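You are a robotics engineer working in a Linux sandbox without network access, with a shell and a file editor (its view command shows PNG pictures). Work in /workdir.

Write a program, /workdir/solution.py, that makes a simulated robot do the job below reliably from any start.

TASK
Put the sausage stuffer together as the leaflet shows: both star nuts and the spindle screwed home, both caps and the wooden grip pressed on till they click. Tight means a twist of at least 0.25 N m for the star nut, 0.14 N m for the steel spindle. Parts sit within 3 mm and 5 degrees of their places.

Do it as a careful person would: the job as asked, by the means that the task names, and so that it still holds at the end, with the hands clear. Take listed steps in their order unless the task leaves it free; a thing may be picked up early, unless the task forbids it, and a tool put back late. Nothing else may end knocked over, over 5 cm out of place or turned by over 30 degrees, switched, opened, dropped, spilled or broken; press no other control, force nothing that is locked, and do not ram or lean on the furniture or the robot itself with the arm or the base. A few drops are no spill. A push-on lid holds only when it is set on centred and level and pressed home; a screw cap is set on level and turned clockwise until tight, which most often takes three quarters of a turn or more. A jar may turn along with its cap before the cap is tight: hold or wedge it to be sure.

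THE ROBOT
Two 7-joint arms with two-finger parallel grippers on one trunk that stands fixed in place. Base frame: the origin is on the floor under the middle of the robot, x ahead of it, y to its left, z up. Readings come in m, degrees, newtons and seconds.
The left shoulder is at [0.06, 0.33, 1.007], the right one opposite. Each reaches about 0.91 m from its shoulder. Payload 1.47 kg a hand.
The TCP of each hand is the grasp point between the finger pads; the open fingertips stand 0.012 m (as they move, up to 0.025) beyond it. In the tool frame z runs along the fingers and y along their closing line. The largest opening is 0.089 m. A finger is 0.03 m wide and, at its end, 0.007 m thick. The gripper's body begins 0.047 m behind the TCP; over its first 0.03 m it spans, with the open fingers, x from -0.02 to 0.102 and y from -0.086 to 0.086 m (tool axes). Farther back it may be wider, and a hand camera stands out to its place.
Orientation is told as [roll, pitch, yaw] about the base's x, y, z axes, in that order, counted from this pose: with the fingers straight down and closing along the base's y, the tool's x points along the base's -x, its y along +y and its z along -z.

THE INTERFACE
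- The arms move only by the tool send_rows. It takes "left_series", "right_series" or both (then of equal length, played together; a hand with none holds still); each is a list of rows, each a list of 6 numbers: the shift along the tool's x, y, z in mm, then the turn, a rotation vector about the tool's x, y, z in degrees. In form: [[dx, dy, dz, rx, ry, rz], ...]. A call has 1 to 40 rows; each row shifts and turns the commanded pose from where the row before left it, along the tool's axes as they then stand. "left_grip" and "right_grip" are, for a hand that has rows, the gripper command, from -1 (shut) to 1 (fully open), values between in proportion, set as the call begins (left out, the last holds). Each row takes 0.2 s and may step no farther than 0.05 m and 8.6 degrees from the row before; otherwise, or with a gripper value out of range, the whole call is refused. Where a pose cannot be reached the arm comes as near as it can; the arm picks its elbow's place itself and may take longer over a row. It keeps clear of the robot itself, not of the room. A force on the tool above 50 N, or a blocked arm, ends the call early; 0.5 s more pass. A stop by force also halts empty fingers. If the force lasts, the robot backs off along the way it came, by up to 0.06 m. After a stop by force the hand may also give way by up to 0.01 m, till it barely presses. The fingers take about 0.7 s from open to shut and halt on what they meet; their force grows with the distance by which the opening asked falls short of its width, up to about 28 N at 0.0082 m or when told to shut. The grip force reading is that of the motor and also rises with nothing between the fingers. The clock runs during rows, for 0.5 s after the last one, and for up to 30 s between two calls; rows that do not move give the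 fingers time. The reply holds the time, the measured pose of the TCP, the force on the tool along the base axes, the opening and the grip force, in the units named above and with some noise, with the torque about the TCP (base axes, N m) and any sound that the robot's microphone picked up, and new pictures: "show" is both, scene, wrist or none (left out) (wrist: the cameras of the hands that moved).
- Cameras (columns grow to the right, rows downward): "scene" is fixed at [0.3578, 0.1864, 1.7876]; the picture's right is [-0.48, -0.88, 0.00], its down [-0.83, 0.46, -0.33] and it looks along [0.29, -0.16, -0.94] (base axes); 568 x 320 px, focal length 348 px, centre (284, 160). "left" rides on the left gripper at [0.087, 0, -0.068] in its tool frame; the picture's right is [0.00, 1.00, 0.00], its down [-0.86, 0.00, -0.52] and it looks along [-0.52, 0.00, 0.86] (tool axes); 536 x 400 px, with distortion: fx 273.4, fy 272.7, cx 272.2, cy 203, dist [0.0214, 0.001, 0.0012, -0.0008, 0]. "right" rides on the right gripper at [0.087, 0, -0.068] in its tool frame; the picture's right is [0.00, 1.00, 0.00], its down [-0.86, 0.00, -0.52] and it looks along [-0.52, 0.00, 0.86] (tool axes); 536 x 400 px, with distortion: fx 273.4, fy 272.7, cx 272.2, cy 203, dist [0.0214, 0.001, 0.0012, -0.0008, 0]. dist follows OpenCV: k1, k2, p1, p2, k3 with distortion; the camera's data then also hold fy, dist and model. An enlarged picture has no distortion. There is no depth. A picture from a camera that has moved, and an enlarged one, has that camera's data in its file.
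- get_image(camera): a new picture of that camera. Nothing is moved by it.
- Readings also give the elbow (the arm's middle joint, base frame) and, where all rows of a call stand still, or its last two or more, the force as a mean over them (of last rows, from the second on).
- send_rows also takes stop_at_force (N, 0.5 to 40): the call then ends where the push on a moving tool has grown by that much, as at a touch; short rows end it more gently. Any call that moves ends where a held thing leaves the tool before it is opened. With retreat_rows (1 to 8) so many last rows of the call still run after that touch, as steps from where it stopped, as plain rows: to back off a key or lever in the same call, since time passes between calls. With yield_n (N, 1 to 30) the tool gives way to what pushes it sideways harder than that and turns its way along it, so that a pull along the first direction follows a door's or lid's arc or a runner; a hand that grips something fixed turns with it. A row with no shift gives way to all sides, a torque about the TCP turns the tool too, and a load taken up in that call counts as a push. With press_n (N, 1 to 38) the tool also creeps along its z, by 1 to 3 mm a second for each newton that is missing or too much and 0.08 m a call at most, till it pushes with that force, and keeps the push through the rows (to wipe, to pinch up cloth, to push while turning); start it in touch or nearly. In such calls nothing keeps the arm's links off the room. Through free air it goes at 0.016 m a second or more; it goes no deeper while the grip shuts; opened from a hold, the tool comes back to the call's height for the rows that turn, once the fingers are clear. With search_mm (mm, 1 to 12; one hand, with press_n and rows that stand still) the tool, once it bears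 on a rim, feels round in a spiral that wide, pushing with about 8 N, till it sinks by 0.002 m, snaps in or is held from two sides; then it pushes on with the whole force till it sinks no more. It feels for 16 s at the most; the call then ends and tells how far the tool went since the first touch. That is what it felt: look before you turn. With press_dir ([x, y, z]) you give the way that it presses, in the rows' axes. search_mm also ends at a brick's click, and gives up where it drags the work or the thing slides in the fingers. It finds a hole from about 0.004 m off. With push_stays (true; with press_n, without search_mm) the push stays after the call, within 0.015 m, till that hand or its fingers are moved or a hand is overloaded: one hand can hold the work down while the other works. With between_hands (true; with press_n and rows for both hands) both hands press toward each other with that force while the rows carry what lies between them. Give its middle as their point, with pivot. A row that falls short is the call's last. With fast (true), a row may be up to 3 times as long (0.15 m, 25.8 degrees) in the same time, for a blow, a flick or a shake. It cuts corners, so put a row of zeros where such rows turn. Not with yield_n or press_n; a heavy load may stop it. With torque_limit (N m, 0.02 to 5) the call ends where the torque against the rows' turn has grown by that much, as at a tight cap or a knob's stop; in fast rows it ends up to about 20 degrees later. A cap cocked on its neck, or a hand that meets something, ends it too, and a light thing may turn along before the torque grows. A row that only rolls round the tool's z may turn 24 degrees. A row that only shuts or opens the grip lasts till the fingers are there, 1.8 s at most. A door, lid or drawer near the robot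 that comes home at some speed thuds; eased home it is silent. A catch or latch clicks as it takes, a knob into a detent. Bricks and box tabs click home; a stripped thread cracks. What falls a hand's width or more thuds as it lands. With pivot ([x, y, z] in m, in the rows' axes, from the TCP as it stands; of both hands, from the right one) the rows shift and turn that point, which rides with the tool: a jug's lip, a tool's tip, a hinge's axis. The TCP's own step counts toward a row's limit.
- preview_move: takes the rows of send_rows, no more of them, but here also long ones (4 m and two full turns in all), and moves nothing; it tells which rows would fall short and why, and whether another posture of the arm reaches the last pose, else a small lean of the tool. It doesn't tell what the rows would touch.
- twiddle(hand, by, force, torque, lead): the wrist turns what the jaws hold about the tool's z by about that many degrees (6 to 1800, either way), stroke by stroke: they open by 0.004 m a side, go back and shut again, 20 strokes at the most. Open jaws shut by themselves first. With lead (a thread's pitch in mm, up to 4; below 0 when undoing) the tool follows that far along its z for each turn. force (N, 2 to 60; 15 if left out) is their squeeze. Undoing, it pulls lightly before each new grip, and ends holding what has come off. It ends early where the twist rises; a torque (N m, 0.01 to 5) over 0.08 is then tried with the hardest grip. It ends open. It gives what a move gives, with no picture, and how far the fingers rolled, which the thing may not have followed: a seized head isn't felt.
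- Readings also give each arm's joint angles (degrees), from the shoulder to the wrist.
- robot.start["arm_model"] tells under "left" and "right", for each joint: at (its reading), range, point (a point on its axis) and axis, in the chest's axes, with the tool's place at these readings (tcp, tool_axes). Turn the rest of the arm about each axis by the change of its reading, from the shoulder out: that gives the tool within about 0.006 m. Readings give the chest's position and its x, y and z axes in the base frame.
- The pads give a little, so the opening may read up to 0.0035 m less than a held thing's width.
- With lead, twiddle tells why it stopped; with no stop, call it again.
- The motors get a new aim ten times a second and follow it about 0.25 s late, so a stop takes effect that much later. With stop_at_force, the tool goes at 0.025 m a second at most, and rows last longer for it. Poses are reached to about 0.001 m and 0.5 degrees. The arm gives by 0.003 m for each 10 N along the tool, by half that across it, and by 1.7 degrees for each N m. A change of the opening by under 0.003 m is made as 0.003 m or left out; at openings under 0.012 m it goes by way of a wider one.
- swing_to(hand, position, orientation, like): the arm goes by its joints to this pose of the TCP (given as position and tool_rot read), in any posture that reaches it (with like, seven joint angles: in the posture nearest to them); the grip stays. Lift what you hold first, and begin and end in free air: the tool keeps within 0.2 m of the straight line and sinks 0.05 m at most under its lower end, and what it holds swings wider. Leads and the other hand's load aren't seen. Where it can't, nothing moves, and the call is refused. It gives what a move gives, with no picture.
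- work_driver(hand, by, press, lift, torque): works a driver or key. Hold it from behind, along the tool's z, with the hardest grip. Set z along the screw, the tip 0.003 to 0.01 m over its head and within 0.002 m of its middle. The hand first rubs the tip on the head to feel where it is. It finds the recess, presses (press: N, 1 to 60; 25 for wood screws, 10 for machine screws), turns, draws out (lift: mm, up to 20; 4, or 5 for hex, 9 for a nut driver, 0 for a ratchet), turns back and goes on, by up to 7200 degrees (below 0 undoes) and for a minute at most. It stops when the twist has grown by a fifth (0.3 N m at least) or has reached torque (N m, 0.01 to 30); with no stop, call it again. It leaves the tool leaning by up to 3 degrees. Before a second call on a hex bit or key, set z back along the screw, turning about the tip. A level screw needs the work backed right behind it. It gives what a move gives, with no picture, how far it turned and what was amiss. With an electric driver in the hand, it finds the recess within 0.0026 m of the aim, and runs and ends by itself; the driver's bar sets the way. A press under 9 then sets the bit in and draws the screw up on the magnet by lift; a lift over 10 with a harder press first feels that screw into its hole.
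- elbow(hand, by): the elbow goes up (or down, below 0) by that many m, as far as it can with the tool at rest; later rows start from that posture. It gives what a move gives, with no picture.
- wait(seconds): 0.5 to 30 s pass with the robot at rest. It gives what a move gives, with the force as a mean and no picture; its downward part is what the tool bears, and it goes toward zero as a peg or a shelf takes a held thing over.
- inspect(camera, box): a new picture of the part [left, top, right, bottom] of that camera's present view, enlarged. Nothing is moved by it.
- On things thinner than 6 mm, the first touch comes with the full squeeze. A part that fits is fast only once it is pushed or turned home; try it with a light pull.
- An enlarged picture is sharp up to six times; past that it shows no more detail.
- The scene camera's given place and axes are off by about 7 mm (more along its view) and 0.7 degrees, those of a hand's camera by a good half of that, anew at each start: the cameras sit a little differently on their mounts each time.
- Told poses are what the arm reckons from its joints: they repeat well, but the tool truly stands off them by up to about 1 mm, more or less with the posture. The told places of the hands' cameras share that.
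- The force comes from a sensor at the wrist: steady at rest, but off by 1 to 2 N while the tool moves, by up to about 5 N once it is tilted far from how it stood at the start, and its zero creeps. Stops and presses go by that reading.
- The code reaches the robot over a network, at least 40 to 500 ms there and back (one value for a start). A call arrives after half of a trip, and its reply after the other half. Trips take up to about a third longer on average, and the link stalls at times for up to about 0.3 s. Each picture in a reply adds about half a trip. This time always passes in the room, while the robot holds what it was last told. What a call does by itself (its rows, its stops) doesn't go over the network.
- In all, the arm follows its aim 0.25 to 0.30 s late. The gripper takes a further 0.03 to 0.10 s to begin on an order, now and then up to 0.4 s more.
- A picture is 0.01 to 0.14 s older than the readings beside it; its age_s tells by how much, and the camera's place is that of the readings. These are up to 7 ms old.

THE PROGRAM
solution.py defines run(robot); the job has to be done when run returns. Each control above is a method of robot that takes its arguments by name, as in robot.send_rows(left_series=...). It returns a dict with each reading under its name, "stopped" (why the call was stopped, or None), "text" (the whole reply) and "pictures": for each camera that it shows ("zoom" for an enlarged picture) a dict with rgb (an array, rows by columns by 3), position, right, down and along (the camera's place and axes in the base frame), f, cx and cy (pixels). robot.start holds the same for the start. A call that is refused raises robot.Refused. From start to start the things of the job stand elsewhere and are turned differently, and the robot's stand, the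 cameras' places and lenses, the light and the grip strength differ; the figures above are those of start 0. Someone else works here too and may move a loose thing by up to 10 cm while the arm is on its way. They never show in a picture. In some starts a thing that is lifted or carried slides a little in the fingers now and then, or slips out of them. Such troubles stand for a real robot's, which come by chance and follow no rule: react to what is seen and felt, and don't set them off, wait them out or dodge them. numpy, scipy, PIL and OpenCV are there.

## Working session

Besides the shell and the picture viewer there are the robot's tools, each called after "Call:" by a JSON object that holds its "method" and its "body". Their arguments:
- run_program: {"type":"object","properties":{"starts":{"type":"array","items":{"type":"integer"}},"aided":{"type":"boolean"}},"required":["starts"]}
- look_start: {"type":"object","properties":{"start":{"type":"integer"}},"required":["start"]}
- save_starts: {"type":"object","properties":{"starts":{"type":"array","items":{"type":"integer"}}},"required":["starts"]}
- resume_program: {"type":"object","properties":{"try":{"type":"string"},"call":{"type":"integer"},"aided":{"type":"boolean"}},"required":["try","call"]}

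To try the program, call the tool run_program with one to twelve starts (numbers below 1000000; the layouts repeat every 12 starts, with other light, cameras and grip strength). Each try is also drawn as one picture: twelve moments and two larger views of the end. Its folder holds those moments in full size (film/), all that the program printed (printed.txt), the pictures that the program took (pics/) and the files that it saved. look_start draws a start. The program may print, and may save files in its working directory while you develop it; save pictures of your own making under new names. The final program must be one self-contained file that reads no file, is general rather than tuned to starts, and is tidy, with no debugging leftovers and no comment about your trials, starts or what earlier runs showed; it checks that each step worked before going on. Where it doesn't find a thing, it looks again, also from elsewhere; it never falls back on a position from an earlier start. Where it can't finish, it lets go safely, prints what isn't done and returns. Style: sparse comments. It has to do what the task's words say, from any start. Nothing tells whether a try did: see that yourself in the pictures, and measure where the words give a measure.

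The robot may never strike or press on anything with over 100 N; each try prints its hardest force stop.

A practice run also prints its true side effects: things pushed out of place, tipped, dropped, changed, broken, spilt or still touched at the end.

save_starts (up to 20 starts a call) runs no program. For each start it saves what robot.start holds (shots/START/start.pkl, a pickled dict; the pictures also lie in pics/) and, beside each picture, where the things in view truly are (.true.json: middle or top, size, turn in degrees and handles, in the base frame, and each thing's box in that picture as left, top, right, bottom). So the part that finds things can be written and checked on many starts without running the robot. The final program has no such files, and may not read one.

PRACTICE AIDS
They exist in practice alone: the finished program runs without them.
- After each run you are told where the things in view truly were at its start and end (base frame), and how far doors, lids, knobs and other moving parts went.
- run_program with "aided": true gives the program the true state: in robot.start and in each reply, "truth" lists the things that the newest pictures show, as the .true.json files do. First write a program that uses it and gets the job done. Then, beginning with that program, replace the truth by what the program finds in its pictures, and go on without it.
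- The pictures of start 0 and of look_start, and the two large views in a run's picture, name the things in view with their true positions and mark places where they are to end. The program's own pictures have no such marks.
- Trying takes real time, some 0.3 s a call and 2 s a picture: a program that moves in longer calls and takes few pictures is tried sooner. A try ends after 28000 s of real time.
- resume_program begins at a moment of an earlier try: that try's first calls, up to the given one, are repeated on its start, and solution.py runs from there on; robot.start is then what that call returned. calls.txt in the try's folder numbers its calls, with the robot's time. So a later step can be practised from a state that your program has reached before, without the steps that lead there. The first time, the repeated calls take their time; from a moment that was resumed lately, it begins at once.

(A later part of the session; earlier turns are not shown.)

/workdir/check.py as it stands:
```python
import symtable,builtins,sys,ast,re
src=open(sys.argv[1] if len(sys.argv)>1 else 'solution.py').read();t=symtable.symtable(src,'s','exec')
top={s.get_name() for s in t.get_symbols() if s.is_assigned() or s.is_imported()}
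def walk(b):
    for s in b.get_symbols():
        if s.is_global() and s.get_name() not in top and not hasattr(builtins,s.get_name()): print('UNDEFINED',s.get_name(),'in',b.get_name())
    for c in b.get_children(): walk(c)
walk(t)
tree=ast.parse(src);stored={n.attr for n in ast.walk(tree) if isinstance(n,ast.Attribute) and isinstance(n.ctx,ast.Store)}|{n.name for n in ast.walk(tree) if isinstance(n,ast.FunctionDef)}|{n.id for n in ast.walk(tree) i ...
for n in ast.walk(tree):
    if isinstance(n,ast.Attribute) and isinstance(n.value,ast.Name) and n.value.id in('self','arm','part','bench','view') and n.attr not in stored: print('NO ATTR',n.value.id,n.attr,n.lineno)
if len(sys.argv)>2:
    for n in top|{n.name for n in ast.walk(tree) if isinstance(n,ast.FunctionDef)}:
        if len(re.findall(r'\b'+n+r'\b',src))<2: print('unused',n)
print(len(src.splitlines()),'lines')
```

```bash
cd /workdir && awk 'length>125' solution.py | head; python3 check.py solution.py x; wc -l solution.py; grep -n "#" solution.py | head -80
```

```text
2000 lines
2000 solution.py
27:# ---------------------------------------------------------------- poses
120:# ---------------------------------------------------------------- solids
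289:# ---------------------------------------------------------------- the parts, in mm from the middle of their feet
517:# ---------------------------------------------------------------- pictures
519:# Middle and spread of log(red / green), log(blue / green) and log(brightness), with the table's wood as the reference.
526:SEEN = 0.2  # the least support by picture edges at which a thing counts as seen
527:REACHES = 3, 3, 2, 2, 1.2, 1.2, 0.7, 0.7  # how far, in mm, each round of a fit looks for those edges
699:# ---------------------------------------------------------------- arms
996:# ---------------------------------------------------------------- the bench
1262:# ---------------------------------------------------------------- planning
1266:# Clearance sideways (cells) and upward (mm), and what it costs to go without it.
1268:EASY = 7  # the cost up to which no better way is sought
1484:# ---------------------------------------------------------------- the job
1489:# Offsets at which to feel for a seat: along the host's x and y, and round the seat at the part's rim, in mm.
1518:    # ------------------------------------------------------------ moving about
1549:    # ------------------------------------------------------------ looking
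1695:    # ------------------------------------------------------------ handling
1794:    # ------------------------------------------------------------ fitting
```

Call:
{"method": "run_program", "body": {"starts": [252,253,254,255,256,257]}}

```text
start 252: the program ran to its end; ended at 2520 s after 1326 calls; force stops 0; side effects: none; picture: runs/047_start252/film.png
truly, at the start (base frame, m): stuffer base middle [0.759, 0.051, 0.805], turned -94.0 degrees; filled canister middle [0.697, 0.355, 0.778], turned -90.0 degrees; white nozzle middle [0.721, 0.452, 0.74], turned -51.0 degrees; white piston middle [0.56, 0.186, 0.744], turned -179.0 degrees; green crossbar middle [0.655, -0.195, 0.744], turned -90.0 degrees; spacer tube middle [0.73, -0.155, 0.793], turned -90.0 degrees; spacer tube middle [0.73, -0.225, 0.793], turned -90.0 degrees; black handwheel middle [0.6, 0.455, 0.741], turned -90.0 degrees; star nut middle [0.58, -0.111, 0.738], turned -90.0 degrees; star nut middle [0.58, -0.183, 0.738], turned -90.0 degrees; yellow vent cap middle [0.809, -0.315, 0.733], turned 130.0 degrees; steel spindle middle [0.659, -0.355, 0.741], turned -27.0 degrees; red wheel cap middle [0.529, -0.25, 0.731], turned 92.0 degrees; wooden grip middle [0.616, -0.309, 0.748], turned 1.0 degrees; press parts board middle [0.66, -0.235, 0.739], turned -90.0 degrees; canister board middle [0.66, 0.355, 0.728], turned -90.0 degrees
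truly, at the end (base frame, m): stuffer base middle [0.758, 0.051, 0.805], turned -94.0 degrees; filled canister middle [0.771, 0.051, 0.786], turned -94.0 degrees; white nozzle middle [0.666, 0.059, 0.763], turned 176.0 degrees; white piston middle [0.758, 0.052, 0.824], turned -94.0 degrees; green crossbar middle [0.758, 0.051, 0.882], turned -94.0 degrees; spacer tube middle [0.752, -0.028, 0.801], turned -50.0 degrees; spacer tube middle [0.765, 0.131, 0.801], turned -29.0 degrees; black handwheel middle [0.758, 0.051, 0.925], turned 135.0 degrees; star nut middle [0.764, 0.131, 0.89], turned -59.0 degrees; star nut middle [0.753, -0.029, 0.89], turned 176.0 degrees; yellow vent cap middle [0.756, 0.025, 0.833], turned 34.0 degrees; steel spindle middle [0.758, 0.051, 0.878], turned 41.0 degrees; red wheel cap middle [0.758, 0.051, 0.933], turned 21.0 degrees; wooden grip middle [0.73, 0.079, 0.944], turned -128.0 degrees
Looking again: the nozzle slipped out of the fingers
Looking again: the wooden grip slipped out of the fingers
The stuffer is put together.

start 253: the program ran to its end; ended at 1991 s after 1015 calls; force stops 0; side effects: none; picture: runs/047_start253/film.png
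truly, at the start (base frame, m): stuffer base middle [0.727, 0.121, 0.805], turned -91.0 degrees; filled canister middle [0.697, 0.405, 0.778], turned -90.0 degrees; white nozzle middle [0.772, 0.49, 0.738], turned -105.0 degrees; white piston middle [0.557, 0.302, 0.746], turned -2.0 degrees; green crossbar middle [0.655, -0.145, 0.744], turned -90.0 degrees; spacer tube middle [0.73, -0.105, 0.793], turned -90.0 degrees; spacer tube middle [0.73, -0.175, 0.793], turned -90.0 degrees; black handwheel middle [0.6, 0.505, 0.741], turned -90.0 degrees; star nut middle [0.599, -0.02, 0.73], turned 175.0 degrees; star nut middle [0.567, -0.121, 0.738], turned -102.0 degrees; yellow vent cap middle [0.698, -0.201, 0.741], turned -104.0 degrees; steel spindle middle [0.705, -0.26, 0.741], turned 147.0 degrees; red wheel cap middle [0.58, -0.198, 0.737], turned -90.0 degrees; wooden grip middle [0.55, -0.264, 0.748], turned -117.0 degrees
truly, at the end (base frame, m): stuffer base middle [0.727, 0.121, 0.805], turned -92.0 degrees; filled canister middle [0.739, 0.122, 0.786], turned -90.0 degrees; white nozzle middle [0.635, 0.122, 0.763], turned -90.0 degrees; white piston middle [0.727, 0.122, 0.824], turned -90.0 degrees; green crossbar middle [0.726, 0.121, 0.882], turned -91.0 degrees; spacer tube middle [0.729, 0.201, 0.801], turned -132.0 degrees; spacer tube middle [0.725, 0.042, 0.801], turned -87.0 degrees; black handwheel middle [0.727, 0.121, 0.925], turned 145.0 degrees; star nut middle [0.725, 0.041, 0.89], turned -143.0 degrees; star nut middle [0.729, 0.201, 0.89], turned -61.0 degrees; yellow vent cap middle [0.727, 0.095, 0.833], turned 107.0 degrees; steel spindle middle [0.726, 0.121, 0.878], turned 58.0 degrees; red wheel cap middle [0.726, 0.121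, 0.933], turned -56.0 degrees; wooden grip middle [0.694, 0.144, 0.944], turned -111.0 degrees
Looking again: the handwheel slipped out of the fingers
The stuffer is put together.

start 254: the program ran to its end; ended at 2382 s after 1114 calls; force stops 0; side effects: none; picture: runs/047_start254/film.png
truly, at the start (base frame, m): stuffer base middle [0.781, 0.125, 0.805], turned -91.0 degrees; filled canister middle [0.695, 0.412, 0.778], turned -90.0 degrees; white nozzle middle [0.73, 0.517, 0.74], turned -128.0 degrees; white piston middle [0.55, 0.246, 0.744], turned 84.0 degrees; green crossbar middle [0.658, -0.142, 0.744], turned -89.0 degrees; spacer tube middle [0.733, -0.102, 0.793], turned -89.0 degrees; spacer tube middle [0.734, -0.172, 0.793], turned -89.0 degrees; black handwheel middle [0.598, 0.512, 0.741], turned -90.0 degrees; star nut middle [0.558, -0.03, 0.738], turned -69.0 degrees; star nut middle [0.583, -0.131, 0.738], turned -89.0 degrees; yellow vent cap middle [0.647, -0.288, 0.741], turned -84.0 degrees; steel spindle middle [0.765, -0.297, 0.741], turned 5.0 degrees; red wheel cap middle [0.615, -0.197, 0.737], turned 116.0 degrees; wooden grip middle [0.572, -0.227, 0.748], turned -3.0 degrees; canister board middle [0.658, 0.412, 0.728], turned -90.0 degrees
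truly, at the end (base frame, m): stuffer base middle [0.781, 0.125, 0.805], turned -91.0 degrees; filled canister middle [0.793, 0.125, 0.786], turned -91.0 degrees; white nozzle middle [0.688, 0.127, 0.763], turned -91.0 degrees; white piston middle [0.781, 0.126, 0.824], turned -91.0 degrees; green crossbar middle [0.781, 0.125, 0.882], turned -91.0 degrees; spacer tube middle [0.783, 0.205, 0.801], turned -115.0 degrees; spacer tube middle [0.779, 0.045, 0.801], turned -159.0 degrees; black handwheel middle [0.781, 0.125, 0.925], turned -164.0 degrees; star nut middle [0.782, 0.205, 0.89], turned -5.0 degrees; star nut middle [0.779, 0.045, 0.89], turned -125.0 degrees; steel spindle middle [0.781, 0.125, 0.878], turned -74.0 degrees; red wheel cap middle [0.781, 0.125, 0.933], turned 149.0 degrees; wooden grip middle [0.743, 0.114, 0.944], turned 40.0 degrees
Looking again: the spindle is not where it was
The stuffer is put together.

start 255: the program ran to its end; ended at 1578 s after 812 calls; force stops 0; side effects: none; picture: runs/047_start255/film.png
truly, at the start (base frame, m): stuffer base middle [0.504, 0.512, 0.805], turned 59.0 degrees; filled canister middle [0.277, 0.708, 0.778], turned -45.0 degrees; white nozzle middle [0.22, 0.799, 0.745], turned -45.0 degrees; white piston middle [0.344, 0.599, 0.746], turned -63.0 degrees; green crossbar middle [0.636, 0.29, 0.744], turned -45.0 degrees; spacer tube middle [0.661, 0.371, 0.793], turned -45.0 degrees; spacer tube middle [0.711, 0.322, 0.793], turned -45.0 degrees; black handwheel middle [0.138, 0.711, 0.741], turned -45.0 degrees; star nut middle [0.688, 0.474, 0.73], turned 53.0 degrees; star nut middle [0.552, 0.29, 0.738], turned -105.0 degrees; yellow vent cap middle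 [0.82, 0.329, 0.733], turned 43.0 degrees; steel spindle middle [0.785, 0.219, 0.783], turned -45.0 degrees; red wheel cap middle [0.597, 0.146, 0.731], turned 127.0 degrees; wooden grip middle [0.684, 0.114, 0.748], turned -1.0 degrees; press parts board middle [0.668, 0.265, 0.739], turned -45.0 degrees; canister board middle [0.251, 0.682, 0.728], turned -45.0 degrees
truly, at the end (base frame, m): stuffer base middle [0.504, 0.512, 0.805], turned 59.0 degrees; filled canister middle [0.494, 0.518, 0.786], turned 60.0 degrees; white nozzle middle [0.584, 0.465, 0.763], turned 60.0 degrees; white piston middle [0.503, 0.512, 0.824], turned 59.0 degrees; green crossbar middle [0.504, 0.513, 0.882], turned 59.0 degrees; spacer tube middle [0.545, 0.58, 0.801], turned -18.0 degrees; spacer tube middle [0.462, 0.444, 0.801], turned -18.0 degrees; black handwheel middle [0.504, 0.513, 0.925], turned 15.0 degrees; star nut middle [0.462, 0.444, 0.89], turned 44.0 degrees; star nut middle [0.545, 0.581, 0.89], turned -73.0 degrees; yellow vent cap middle [0.517, 0.535, 0.833], turned -34.0 degrees; steel spindle middle [0.504, 0.513, 0.878], turned 17.0 degrees; red wheel cap middle [0.504, 0.513, 0.933], turned 140.0 degrees; wooden grip middle [0.542, 0.524, 0.944], turned 47.0 degrees
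The stuffer is put together.

start 256: the program ran to its end; ended at 1859 s after 945 calls; force stops 0; side effects: none; picture: runs/047_start256/film.png
truly, at the start (base frame, m): stuffer base middle [0.659, 0.084, 0.805], turned 164.0 degrees; filled canister middle [0.697, 0.405, 0.778], turned -90.0 degrees; white nozzle middle [0.72, 0.51, 0.745], turned -90.0 degrees; white piston middle [0.555, 0.307, 0.746], turned 51.0 degrees; green crossbar middle [0.655, -0.145, 0.744], turned -90.0 degrees; spacer tube middle [0.73, -0.105, 0.793], turned -90.0 degrees; spacer tube middle [0.73, -0.175, 0.793], turned -90.0 degrees; black handwheel middle [0.565, 0.498, 0.741], turned 92.0 degrees; star nut middle [0.553, -0.069, 0.738], turned 55.0 degrees; star nut middle [0.58, -0.133, 0.738], turned -90.0 degrees; yellow vent cap middle [0.655, -0.28, 0.741], turned 102.0 degrees; steel spindle middle [0.555, -0.32, 0.738], turned 67.0 degrees; red wheel cap middle [0.58, -0.198, 0.737], turned -90.0 degrees; wooden grip middle [0.552, -0.242, 0.748], turned -39.0 degrees; press parts board middle [0.66, -0.185, 0.739], turned -90.0 degrees
truly, at the end (base frame, m): stuffer base middle [0.659, 0.084, 0.805], turned 164.0 degrees; filled canister middle [0.655, 0.072, 0.786], turned 163.0 degrees; white nozzle middle [0.686, 0.172, 0.763], turned 163.0 degrees; white piston middle [0.658, 0.083, 0.824], turned 162.0 degrees; green crossbar middle [0.659, 0.083, 0.882], turned -16.0 degrees; spacer tube middle [0.583, 0.106, 0.801], turned -37.0 degrees; black handwheel middle [0.66, 0.083, 0.925], turned 106.0 degrees; star nut middle [0.736, 0.061, 0.89], turned 119.0 degrees; star nut middle [0.582, 0.106, 0.89], turned -74.0 degrees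; yellow vent cap middle [0.633, 0.091, 0.833], turned -120.0 degrees; red wheel cap middle [0.659, 0.083, 0.933], turned -27.0 degrees; wooden grip middle [0.649, 0.121, 0.944], turned -45.0 degrees
The stuffer is put together.

start 257: the program ran to its end; ended at 1607 s after 840 calls; force stops 0; side effects: none; picture: runs/047_start257/film.png
truly, at the start (base frame, m): stuffer base middle [0.611, -0.394, 0.805], turned -27.0 degrees; filled canister middle [0.815, -0.171, 0.778], turned -135.0 degrees; white nozzle middle [0.903, -0.12, 0.742], turned 67.0 degrees; white piston middle [0.629, -0.172, 0.746], turned -36.0 degrees; green crossbar middle [0.396, -0.53, 0.744], turned -135.0 degrees; spacer tube middle [0.478, -0.555, 0.793], turned -135.0 degrees; spacer tube middle [0.428, -0.604, 0.793], turned -135.0 degrees; black handwheel middle [0.817, -0.031, 0.741], turned -135.0 degrees; star nut middle [0.398, -0.409, 0.738], turned -110.0 degrees; star nut middle [0.312, -0.444, 0.73], turned 170.0 degrees; yellow vent cap middle [0.304, -0.627, 0.741], turned -127.0 degrees; steel spindle middle [0.304, -0.533, 0.741], turned 144.0 degrees; red wheel cap middle [0.487, -0.498, 0.737], turned 67.0 degrees; wooden grip middle [0.237, -0.549, 0.748], turned 0.0 degrees; press parts board middle [0.371, -0.562, 0.739], turned -135.0 degrees
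truly, at the end (base frame, m): stuffer base middle [0.611, -0.394, 0.805], turned -27.0 degrees; filled canister middle [0.616, -0.383, 0.786], turned -27.0 degrees; white nozzle middle [0.569, -0.476, 0.763], turned -27.0 degrees; white piston middle [0.612, -0.394, 0.824], turned -27.0 degrees; green crossbar middle [0.611, -0.395, 0.882], turned 153.0 degrees; spacer tube middle [0.539, -0.357, 0.801], turned -99.0 degrees; spacer tube middle [0.682, -0.43, 0.801], turned -65.0 degrees; black handwheel middle [0.611, -0.395, 0.925], turned -175.0 degrees; star nut middle [0.54, -0.358, 0.89], turned -54.0 degrees; star nut middle [0.682, -0.431, 0.89], turned -54.0 degrees; steel spindle middle [0.611, -0.395, 0.878], turned 4.0 degrees; red wheel cap middle [0.611, -0.395, 0.933], turned 102.0 degrees; wooden grip middle [0.572, -0.398, 0.944], turned -90.0 degrees; press parts board middle [0.372, -0.562, 0.739], turned -135.0 degrees
The stuffer is put together.
```

```bash
cd /workdir; grep -n -i "nozzle" solution.py | head -40; ls runs/047_start252/film
```

```text
302:NOZZLE = Shape([Prism([(16.7, -14), (16.7, 14), (14, 16.7), (-14, 16.7), (-16.7, 14), (-16.7, -14), (-14, -16.7),
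475:    nozzle = Part("nozzle", NOZZLE, "white", 4, (95.7, 0),
514:    return [base, canister, nozzle, vent_cap, piston, *tubes, crossbar, *nuts, spindle, wheel, red_cap, grip]
00_0s.png
01_60s.png
02_152s.png
03_240s.png
04_406s.png
05_639s.png
06_877s.png
07_1148s.png
08_1413s.png
09_1743s.png
10_2149s.png
11_2520s.png
```

View /workdir/runs/047_start252/film.png

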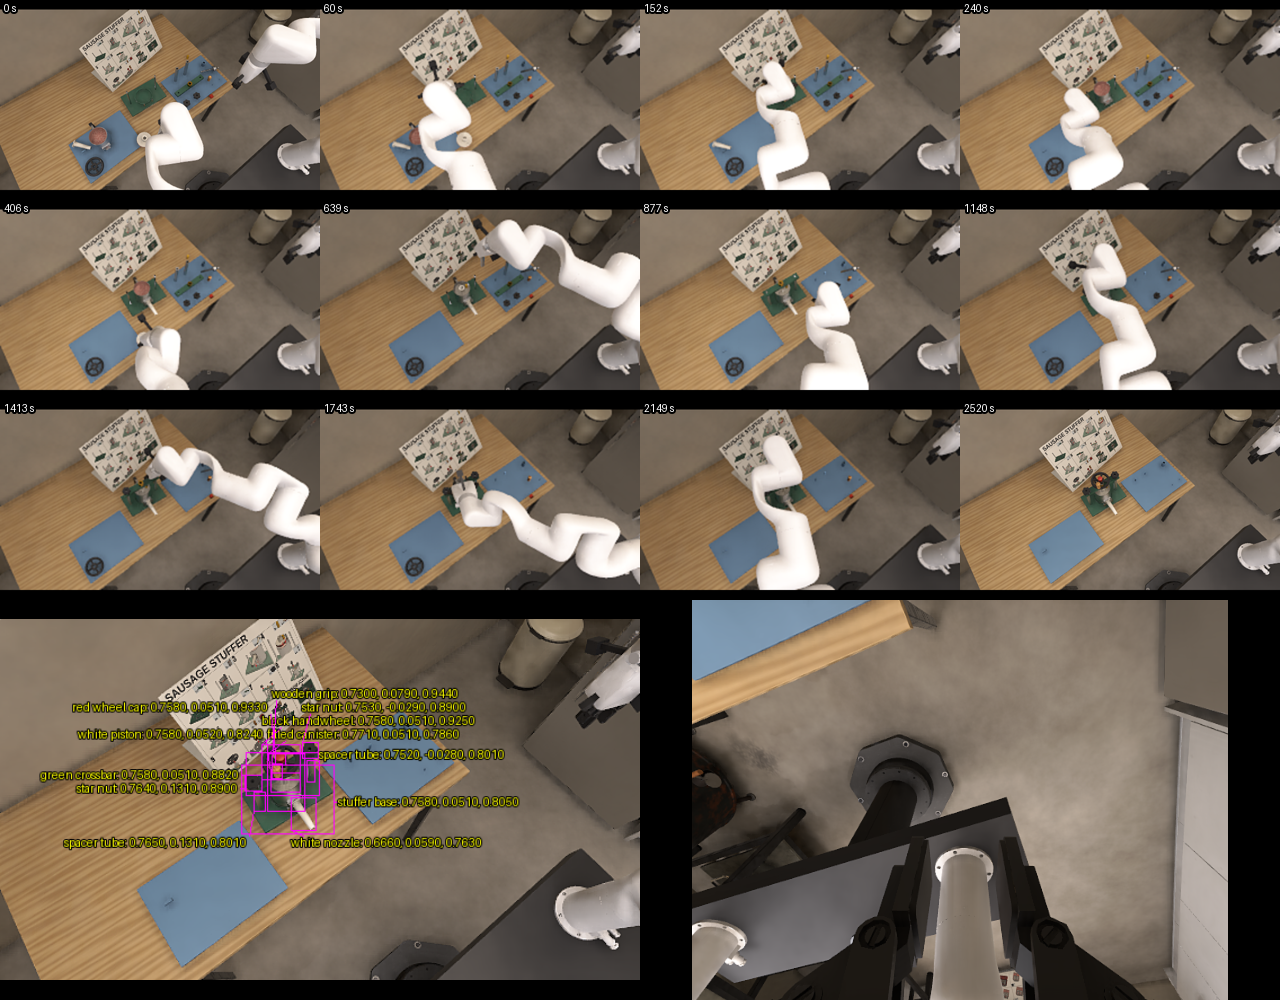

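```bash
cd /workdir && cp solution.py final_047.py && cat exp/sheet.py | head -30; for r in 254 256 257; do ls runs/047_start$r/pics | grep png | tail -8 | tr '\n' ' '; echo; done
```

```text
import sys,glob,cv2,numpy as np,os
d=glob.glob('/workdir/runs/%s*'%sys.argv[1])[0]; a,b=int(sys.argv[2]),int(sys.argv[3]); W=int(sys.argv[4]) if len(sys.argv)>4 else 220
ns=sorted(int(os.path.basename(f).split('_')[0]) for f in glob.glob(d+'/pics/*_zoom.png')); S=set(ns)
ns=[n for n in ns if a<=n<=b and (os.environ.get('ALL') or not(n+1 in S or n-1 in S))]
ims=[]
for n in ns:
    im=cv2.resize(cv2.imread(f'{d}/pics/{n:03d}_zoom.png'),(W,W*3//4),interpolation=cv2.INTER_AREA); cv2.putText(im,str(n),(3,14),0,.5,(0,255,255),1); ims.append(im)
c=1540//W
while len(ims)%c: ims.append(ims[0]*0)
cv2.imwrite('/workdir/v/a.png',np.vstack([np.hstack(ims[i:i+c]) for i in range(0,len(ims),c)]))
858_zoom.png 865_zoom.png 873_zoom.png 875_zoom.png 878_zoom.png 880_zoom.png 890_zoom.png 893_zoom.png 
959_zoom.png 965_zoom.png 968_zoom.png 975_zoom.png 978_zoom.png 980_zoom.png 983_zoom.png 985_zoom.png 
859_zoom.png 866_zoom.png 869_zoom.png 871_zoom.png 874_zoom.png 876_zoom.png 892_zoom.png 895_zoom.png 
```

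```bash
cd /workdir && cat > exp/ends.py <<'EOF'
import sys,glob,cv2,numpy as np,os
rows=[]
for r in sys.argv[1:]:
    d=glob.glob('/workdir/runs/*_start%s'%r)[-1]
    fs=sorted(glob.glob(d+'/film/*.png'))
    im=cv2.imread(fs[-1])
    hsv=cv2.cvtColor(im,cv2.COLOR_BGR2HSV)
    ims=[cv2.resize(im,(568,320))]
    ns=sorted(glob.glob(d+'/pics/*_zoom.png'),key=lambda f:int(os.path.basename(f).split('_')[0]))
    for f in ns[-2:]:
        ims.append(cv2.resize(cv2.imread(f),(428,320),interpolation=cv2.INTER_AREA))
    rows.append(np.hstack(ims))
cv2.imwrite('/workdir/v/a.png',np.vstack(rows))
EOF
python3 exp/ends.py 254 256 257
```

```text
(no output)
```

View /workdir/v/a.png

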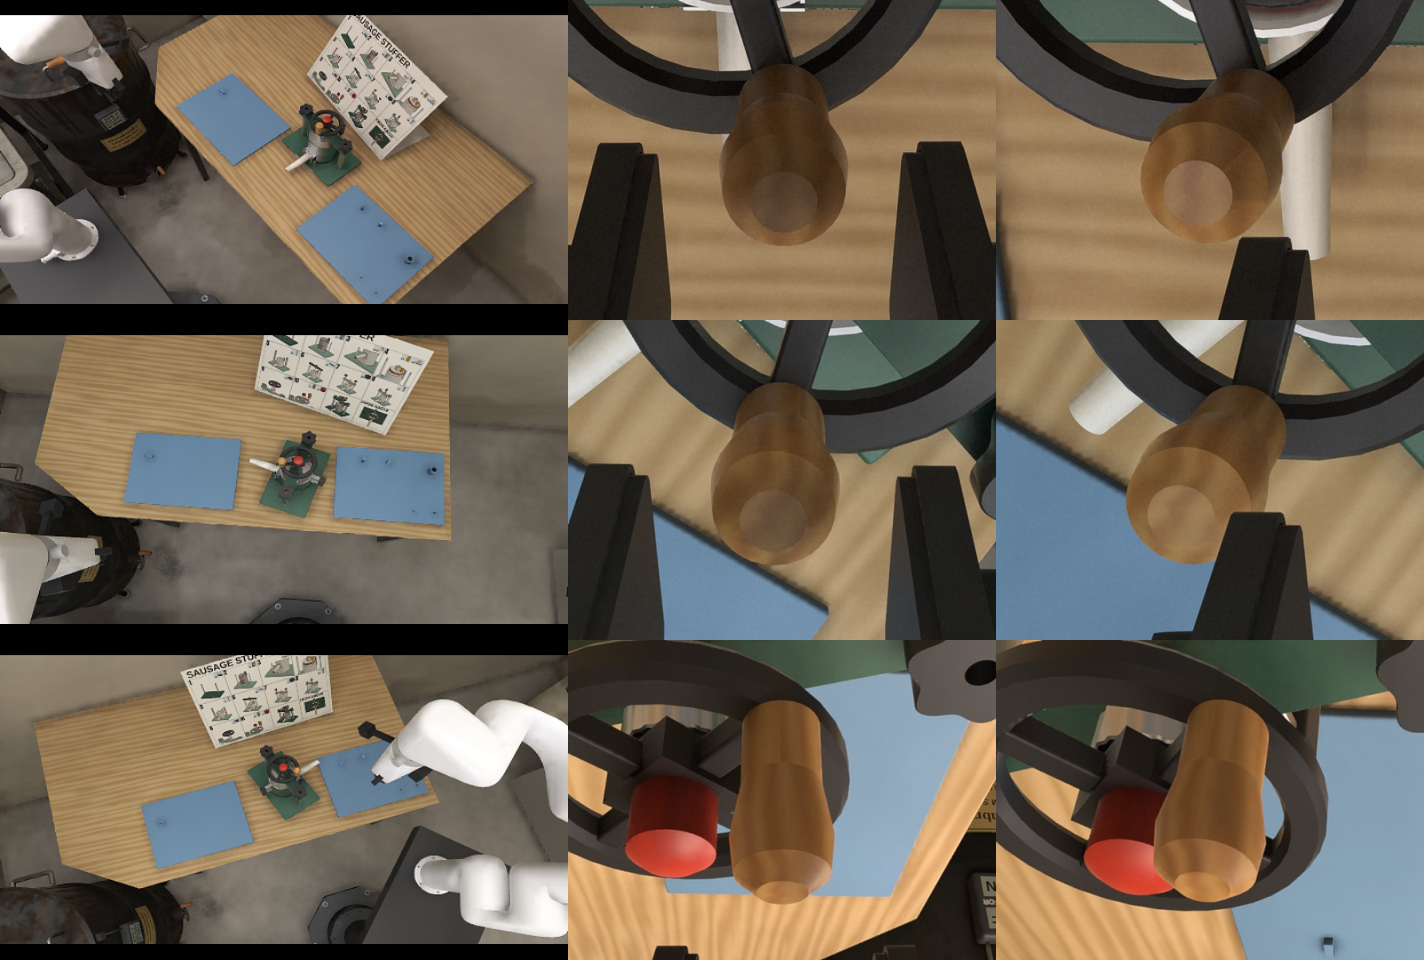

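```bash
cd /workdir; ls runs/047_start254; head -c 600 runs/047_start254/calls.txt; for r in 252 253 254 255 256 257; do echo "$r: click $(grep -ci click runs/047_start$r/calls.txt) pop $(grep -ci 'pop' runs/047_start$r/calls.txt) thud $(grep -ci thud runs/047_start$r/calls.txt) crack $(grep -ci crack runs/047_start$r/calls.txt)"; done; sed -n 1794,2000p solution.py
```

```text
calls.txt
film
film.png
pics
printed.txt
solution.py
1 2.2 s send_rows
2 3.7 s send_rows
3 11.4 s send_rows
4 20.3 s send_rows
5 22.2 s send_rows
6 22.4 s get_image
7 28.0 s send_rows
8 28.9 s send_rows
9 29.2 s inspect
10 29.6 s inspect
11 29.9 s inspect
12 30.2 s inspect
13 33.6 s send_rows
14 34.5 s send_rows
15 34.7 s inspect
16 35.0 s inspect
17 35.4 s inspect
18 35.7 s inspect
19 39.9 s send_rows
20 41.0 s send_rows
21 41.2 s inspect
22 41.6 s inspect
23 42.0 s inspect
24 42.3 s inspect
25 51.4 s send_rows
26 58.1 s send_rows
27 59.1 s send_rows
28 59.5 s inspect
29 59.8 s inspect
30 60.1 s inspect
31 60.5 s inspect
32 64.4 s send_rows
33 252: click 0 pop 0 thud 0 crack 0
253: click 0 pop 0 thud 0 crack 0
254: click 0 pop 0 thud 0 crack 0
255: click 0 pop 0 thud 0 crack 0
256: click 0 pop 0 thud 0 crack 0
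257: click 0 pop 0 thud 0 crack 0
    # ------------------------------------------------------------ fitting

    def offer(self, move, part):
        """Brings the held part just above the mouth of its seat, as the hand's camera sees both."""
        arm, host = move.arm, part.host
        self.approach(arm, host, lifted(part.seat, part.entry + 0.015))
        goal, hand = host.pose @ part.seat @ inv(arm.hold), hand_points(move.grasps.width, move.grasps.opening)
        if not alike(inv(arm.hold), move.hold, 4, 7) and np.isinf(Planner(self.bench, part).cost(arm, goal, hand)):
            raise Trouble(f"the {part.name} has slid too far in the fingers")
        arm.move(*(lifted(goal, part.entry + above * MM) for above in (12, 5)), length=5 * MM, stop_at_force=8)

    def wriggle(self, arm, T):
        """Works the held part about the line to a pose under a light push, so that it slips off any ledge."""
        start, radius = at_height(T @ inv(arm.hold), arm.tool[2, 3]), arm.held.shape.radius
        sways = [np.r_[level(45 * k) * level(20 * k)[1], T[:3, 2] * level(30 * k)[1] / radius] * MM for k in range(19)]
        arm.run([nudged(start, sway, T[:3, 3]) for sway in sways], press_n=4.5, press_dir=(-start[2, :3]).tolist())

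    def lower(self, arm, T, short):
        """Sinks the held part till it is at most `short` above a pose, poking about where it last made headway."""
        part, seat, lowest, pokes = arm.held, T, arm.held.entry, POKES + WIDE_POKES
        while pokes:
            poke, *pokes = pokes
            x, y, spin = poke or (0, 0, 0)
            tried = nudged(T, np.r_[part.host.pose[:3, :3] @ mm(x, y, 0), T[:3, 2] * spin * MM / part.shape.radius],
                           T[:3, 3])
            if x or y:
                arm.glide(at_height(tried @ inv(arm.hold), arm.tool[2, 3] + 3 * MM))
            if poke is WRIGGLE:
                self.measure_hold(arm)
                self.wriggle(arm, T)
            else:
                arm.move(lifted(tried, short - 6 * MM) @ inv(arm.hold), length=2 * MM, stop_at_force=4, yield_n=2)
            miss = (arm.tool @ arm.hold - tried)[:3, 3]
            if norm((arm.tool @ arm.hold - seat)[:2, 3]) > 6 * MM:
                raise Trouble(f"the {part.name} went down beside its seat")
            if miss[2] < short:
                return
            if miss[2] < lowest - 2.5 * MM:
                lowest, T = miss[2], shift(miss * [1, 1, 0]) @ tried
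                pokes = POKES + WIDE_POKES if lowest > part.entry / 4 else POKES
                arm.glide(at_height(T @ inv(arm.hold), arm.tool[2, 3]))
        if lowest > part.entry / 4:
            raise Trouble(f"the {part.name} did not go in")

    def press(self, arm, tare):
        """Pushes down, harder and harder and giving way to the sides, till a click is heard. Gives the last push."""
        start, deepest = arm.aim, arm.tool[2, 3] - 8 * MM
        for _ in range(25):
            push = arm.force - tare
            if arm.clicked or push[2] > FIRM or arm.tool[2, 3] < deepest:
                break
            arm.run([shift(mm(*0.4 * push[:2], -2)) @ arm.aim])
        arm.glide(at_height(start, arm.tool[2, 3]), length=5 * MM)
        return push[2]

    def holds_fast(self, arm):
        """Tries the gripped part with a light pull."""
        start, was = arm.aim, arm.tool[2, 3]
        arm.glide(at_height(start, was + 3.5 * MM))
        fast = arm.tool[2, 3] - was < 1.5 * MM
        arm.glide(at_height(start, was))
        return fast

    def start_thread(self, arm, part, T):
        """Gives the held part its first turn, so that it stays on its thread. Gives its pose then."""
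        for _ in range(3):
            start, spins = lifted(arm.aim, -1.5 * MM), np.linspace(0, arm.free_turn(T[:3, 3], part.first_turn), 11)
            arm.run([turn(Z, -spin, T[:3, 3]) @ start for spin in spins], torque_limit=0.3)
            if self.holds_fast(arm):
                return T @ turn(Z, -spins[-1])
            arm.glide(*(turn(Z, -spin, T[:3, 3]) @ lifted(start, 6 * MM) for spin in spins[::-1]))
            self.lower(arm, T, part.thread.length + MM)
        raise Trouble(f"the thread of the {part.name} did not take")

    def insert(self, arm, part):
        T, tare = part.host.pose @ part.seat, arm.force
        arm.clicked = False
        self.lower(arm, T, part.proud + 2.5 * MM)
        if part.first_turn:
            T = self.start_thread(arm, part, T)
        if part.clicks:
            self.press(arm, tare)
        part.fast = part.clicks and arm.clicked
        part.lodge(T, 0 if part.fast else part.proud)
        self.release(arm)

    def push_home(self, part):
        """Presses on the top of a part with the shut fingertips. One that bears the full push is home already."""
        move = Planner(self.bench, part).touch(self.arms, part)
        self.hover(part, move)
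        arm, tare = move.arm, move.arm.force
        arm.clicked = False
        arm.move(lifted(part.pose @ move.grasp, -2 * MM), length=2 * MM, stop_at_force=4)
        part.fast = self.press(arm, tare) > FIRM or arm.clicked
        self.rise(arm)
        if not part.fast:
            raise Trouble(f"the {part.name} did not click")

    def tighten(self, arm, path, axis, torque):
        """Turns on step by step till the twist, read at rest, reaches the torque twice."""
        reached = 0
        for T in path:
            arm.glide(T)
            reached += arm.twist(axis) > torque
            if reached == 2:
                break
        return reached == 2

    def screw(self, part):
        """Turns a part that sits on its thread clockwise, stroke by stroke, till it is down and tight."""
        _, pitch, torque = part.thread
        short = part.place[2, 3] - part.seats[0][2, 3]
        planner = Planner(self.bench, part)
        moves = {stroke: planner.choose(self.arms, part, part.pose, lifted(part.pose, -short)[None], short, stroke=stroke)
                 for stroke in (30, 60, 120, 180, 240)}
        longest, move = min(moves.items(), key=lambda item: item[1].cost + 240 / item[0])
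        self.straddle(part, move)
        arm, axis = move.arm, part.pose[:3, 3]
        start, stops, allowed = lifted(arm.aim, -short), 0, (1.3 * short + 2 * MM) / pitch * 360 + 6 * longest
        while allowed > 0:
            stroke = arm.free_turn(axis, longest)
            allowed -= stroke
            tare, free = arm.twist(axis), arm.force
            self.grip(part, move)
            push = arm.force - free
            spins = np.linspace(0, stroke, stroke // (4 if stops or short < 1.5 * MM else 8) + 2)
            drops = np.minimum(pitch * spins / 360, short) + MM
            path = [turn(Z, -spin, axis) @ lifted(start, short - drop) for spin, drop in zip(spins, drops)]
            if stops % 2:
                part.fast = self.tighten(arm, path[1:12], axis, tare + torque * max(1.6 - 0.1 * stops, 1.1))
                stops += 1
            elif arm.run(path, torque_limit=torque + 0.03):
                stops += 1
            else:
                drift = (push + arm.force - free) * mm(0.1, 0.1, 0)
                axis, start, stops = axis + drift, shift(drift) @ start, 0
            spin = (heading(start[:3, 1]) - heading(arm.tool[:3, 1]) + 20) % 360 - 20
            short = 0.0 if part.fast else max(short - pitch * spin / 360, 0)
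            part.place = at_height(part.place, part.seats[0][2, 3] + short) @ turn(Z, -spin)
            if part.fast:
                return self.release(arm)
            arm.jaws(arm.room)
            back = np.linspace(spin, 0, int(abs(spin) / 16) + 2)
            arm.glide(*(turn(Z, -spin, axis) @ lifted(start, short) for spin in back), degrees=20, fast=True)
        raise Trouble(f"the {part.name} did not come tight")

    def fit(self, part):
        for needed in (part, part.host.root):
            if needed.place is None:
                raise Trouble(f"the {needed.name} was not found")
        if not part.parent:
            if part.host.grasps and not part.host.parent:
                self.make_steady(part.host)
            self.examine(part)
            part.lodge_if_seated()
        if not part.parent:
            move = self.plan(part)
            self.pick(part, move)
            self.offer(move, part)
            self.insert(move.arm, part)
        if part.thread and not part.fast:
            self.screw(part)
        if part.clicks and not part.fast:
            self.push_home(part)
        self.check(self.active, part)

    def undone(self, part, missed):
        """What has to be fitted again after work on this part: a cap heard to pop off, or a part gone from its seat."""
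        previous, popped = self.parts[self.parts.index(part) - 1], any(arm.popped for arm in self.arms)
        for arm in self.arms:
            arm.popped = False
        if popped and previous.clicks:
            previous.fast, missed = False, previous
        elif not (missed and missed.parent and not missed.fast and part.mishaps > 1):
            return []
        missed.dislodge()
        return [missed]

    def assemble(self):
        """Fits the parts in order, looking over the bench anew after each mishap. Gives those that are left."""
        left, went_well = self.parts[1:], False
        while left and left[0].mishaps < ATTEMPTS:
            part, missed = left[0], None
            try:
                if not went_well:
                    self.let_go()
                    self.survey()
                self.fit(part)
                left, went_well = left[1:], True
            except self.troubles as trouble:
                print(f"Looking again: {trouble}")
                part.mishaps, went_well, missed = part.mishaps + 1, False, getattr(trouble, "part", None)
                self.bench.doubt(missed)
                part.dislodge()
                if self.handled:
                    self.handled.upset = True
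                    self.bench.snags.append(self.active.tool)
            left = self.undone(part, missed) + left
        for step in (self.let_go, lambda: self.use(None)):
            with suppress(*self.troubles):
                step()
        return left


def run(robot):
    left = Job(robot).assemble()
    print("Not fitted: " + ", ".join(part.name for part in left) if left else "The stuffer is put together.")
```

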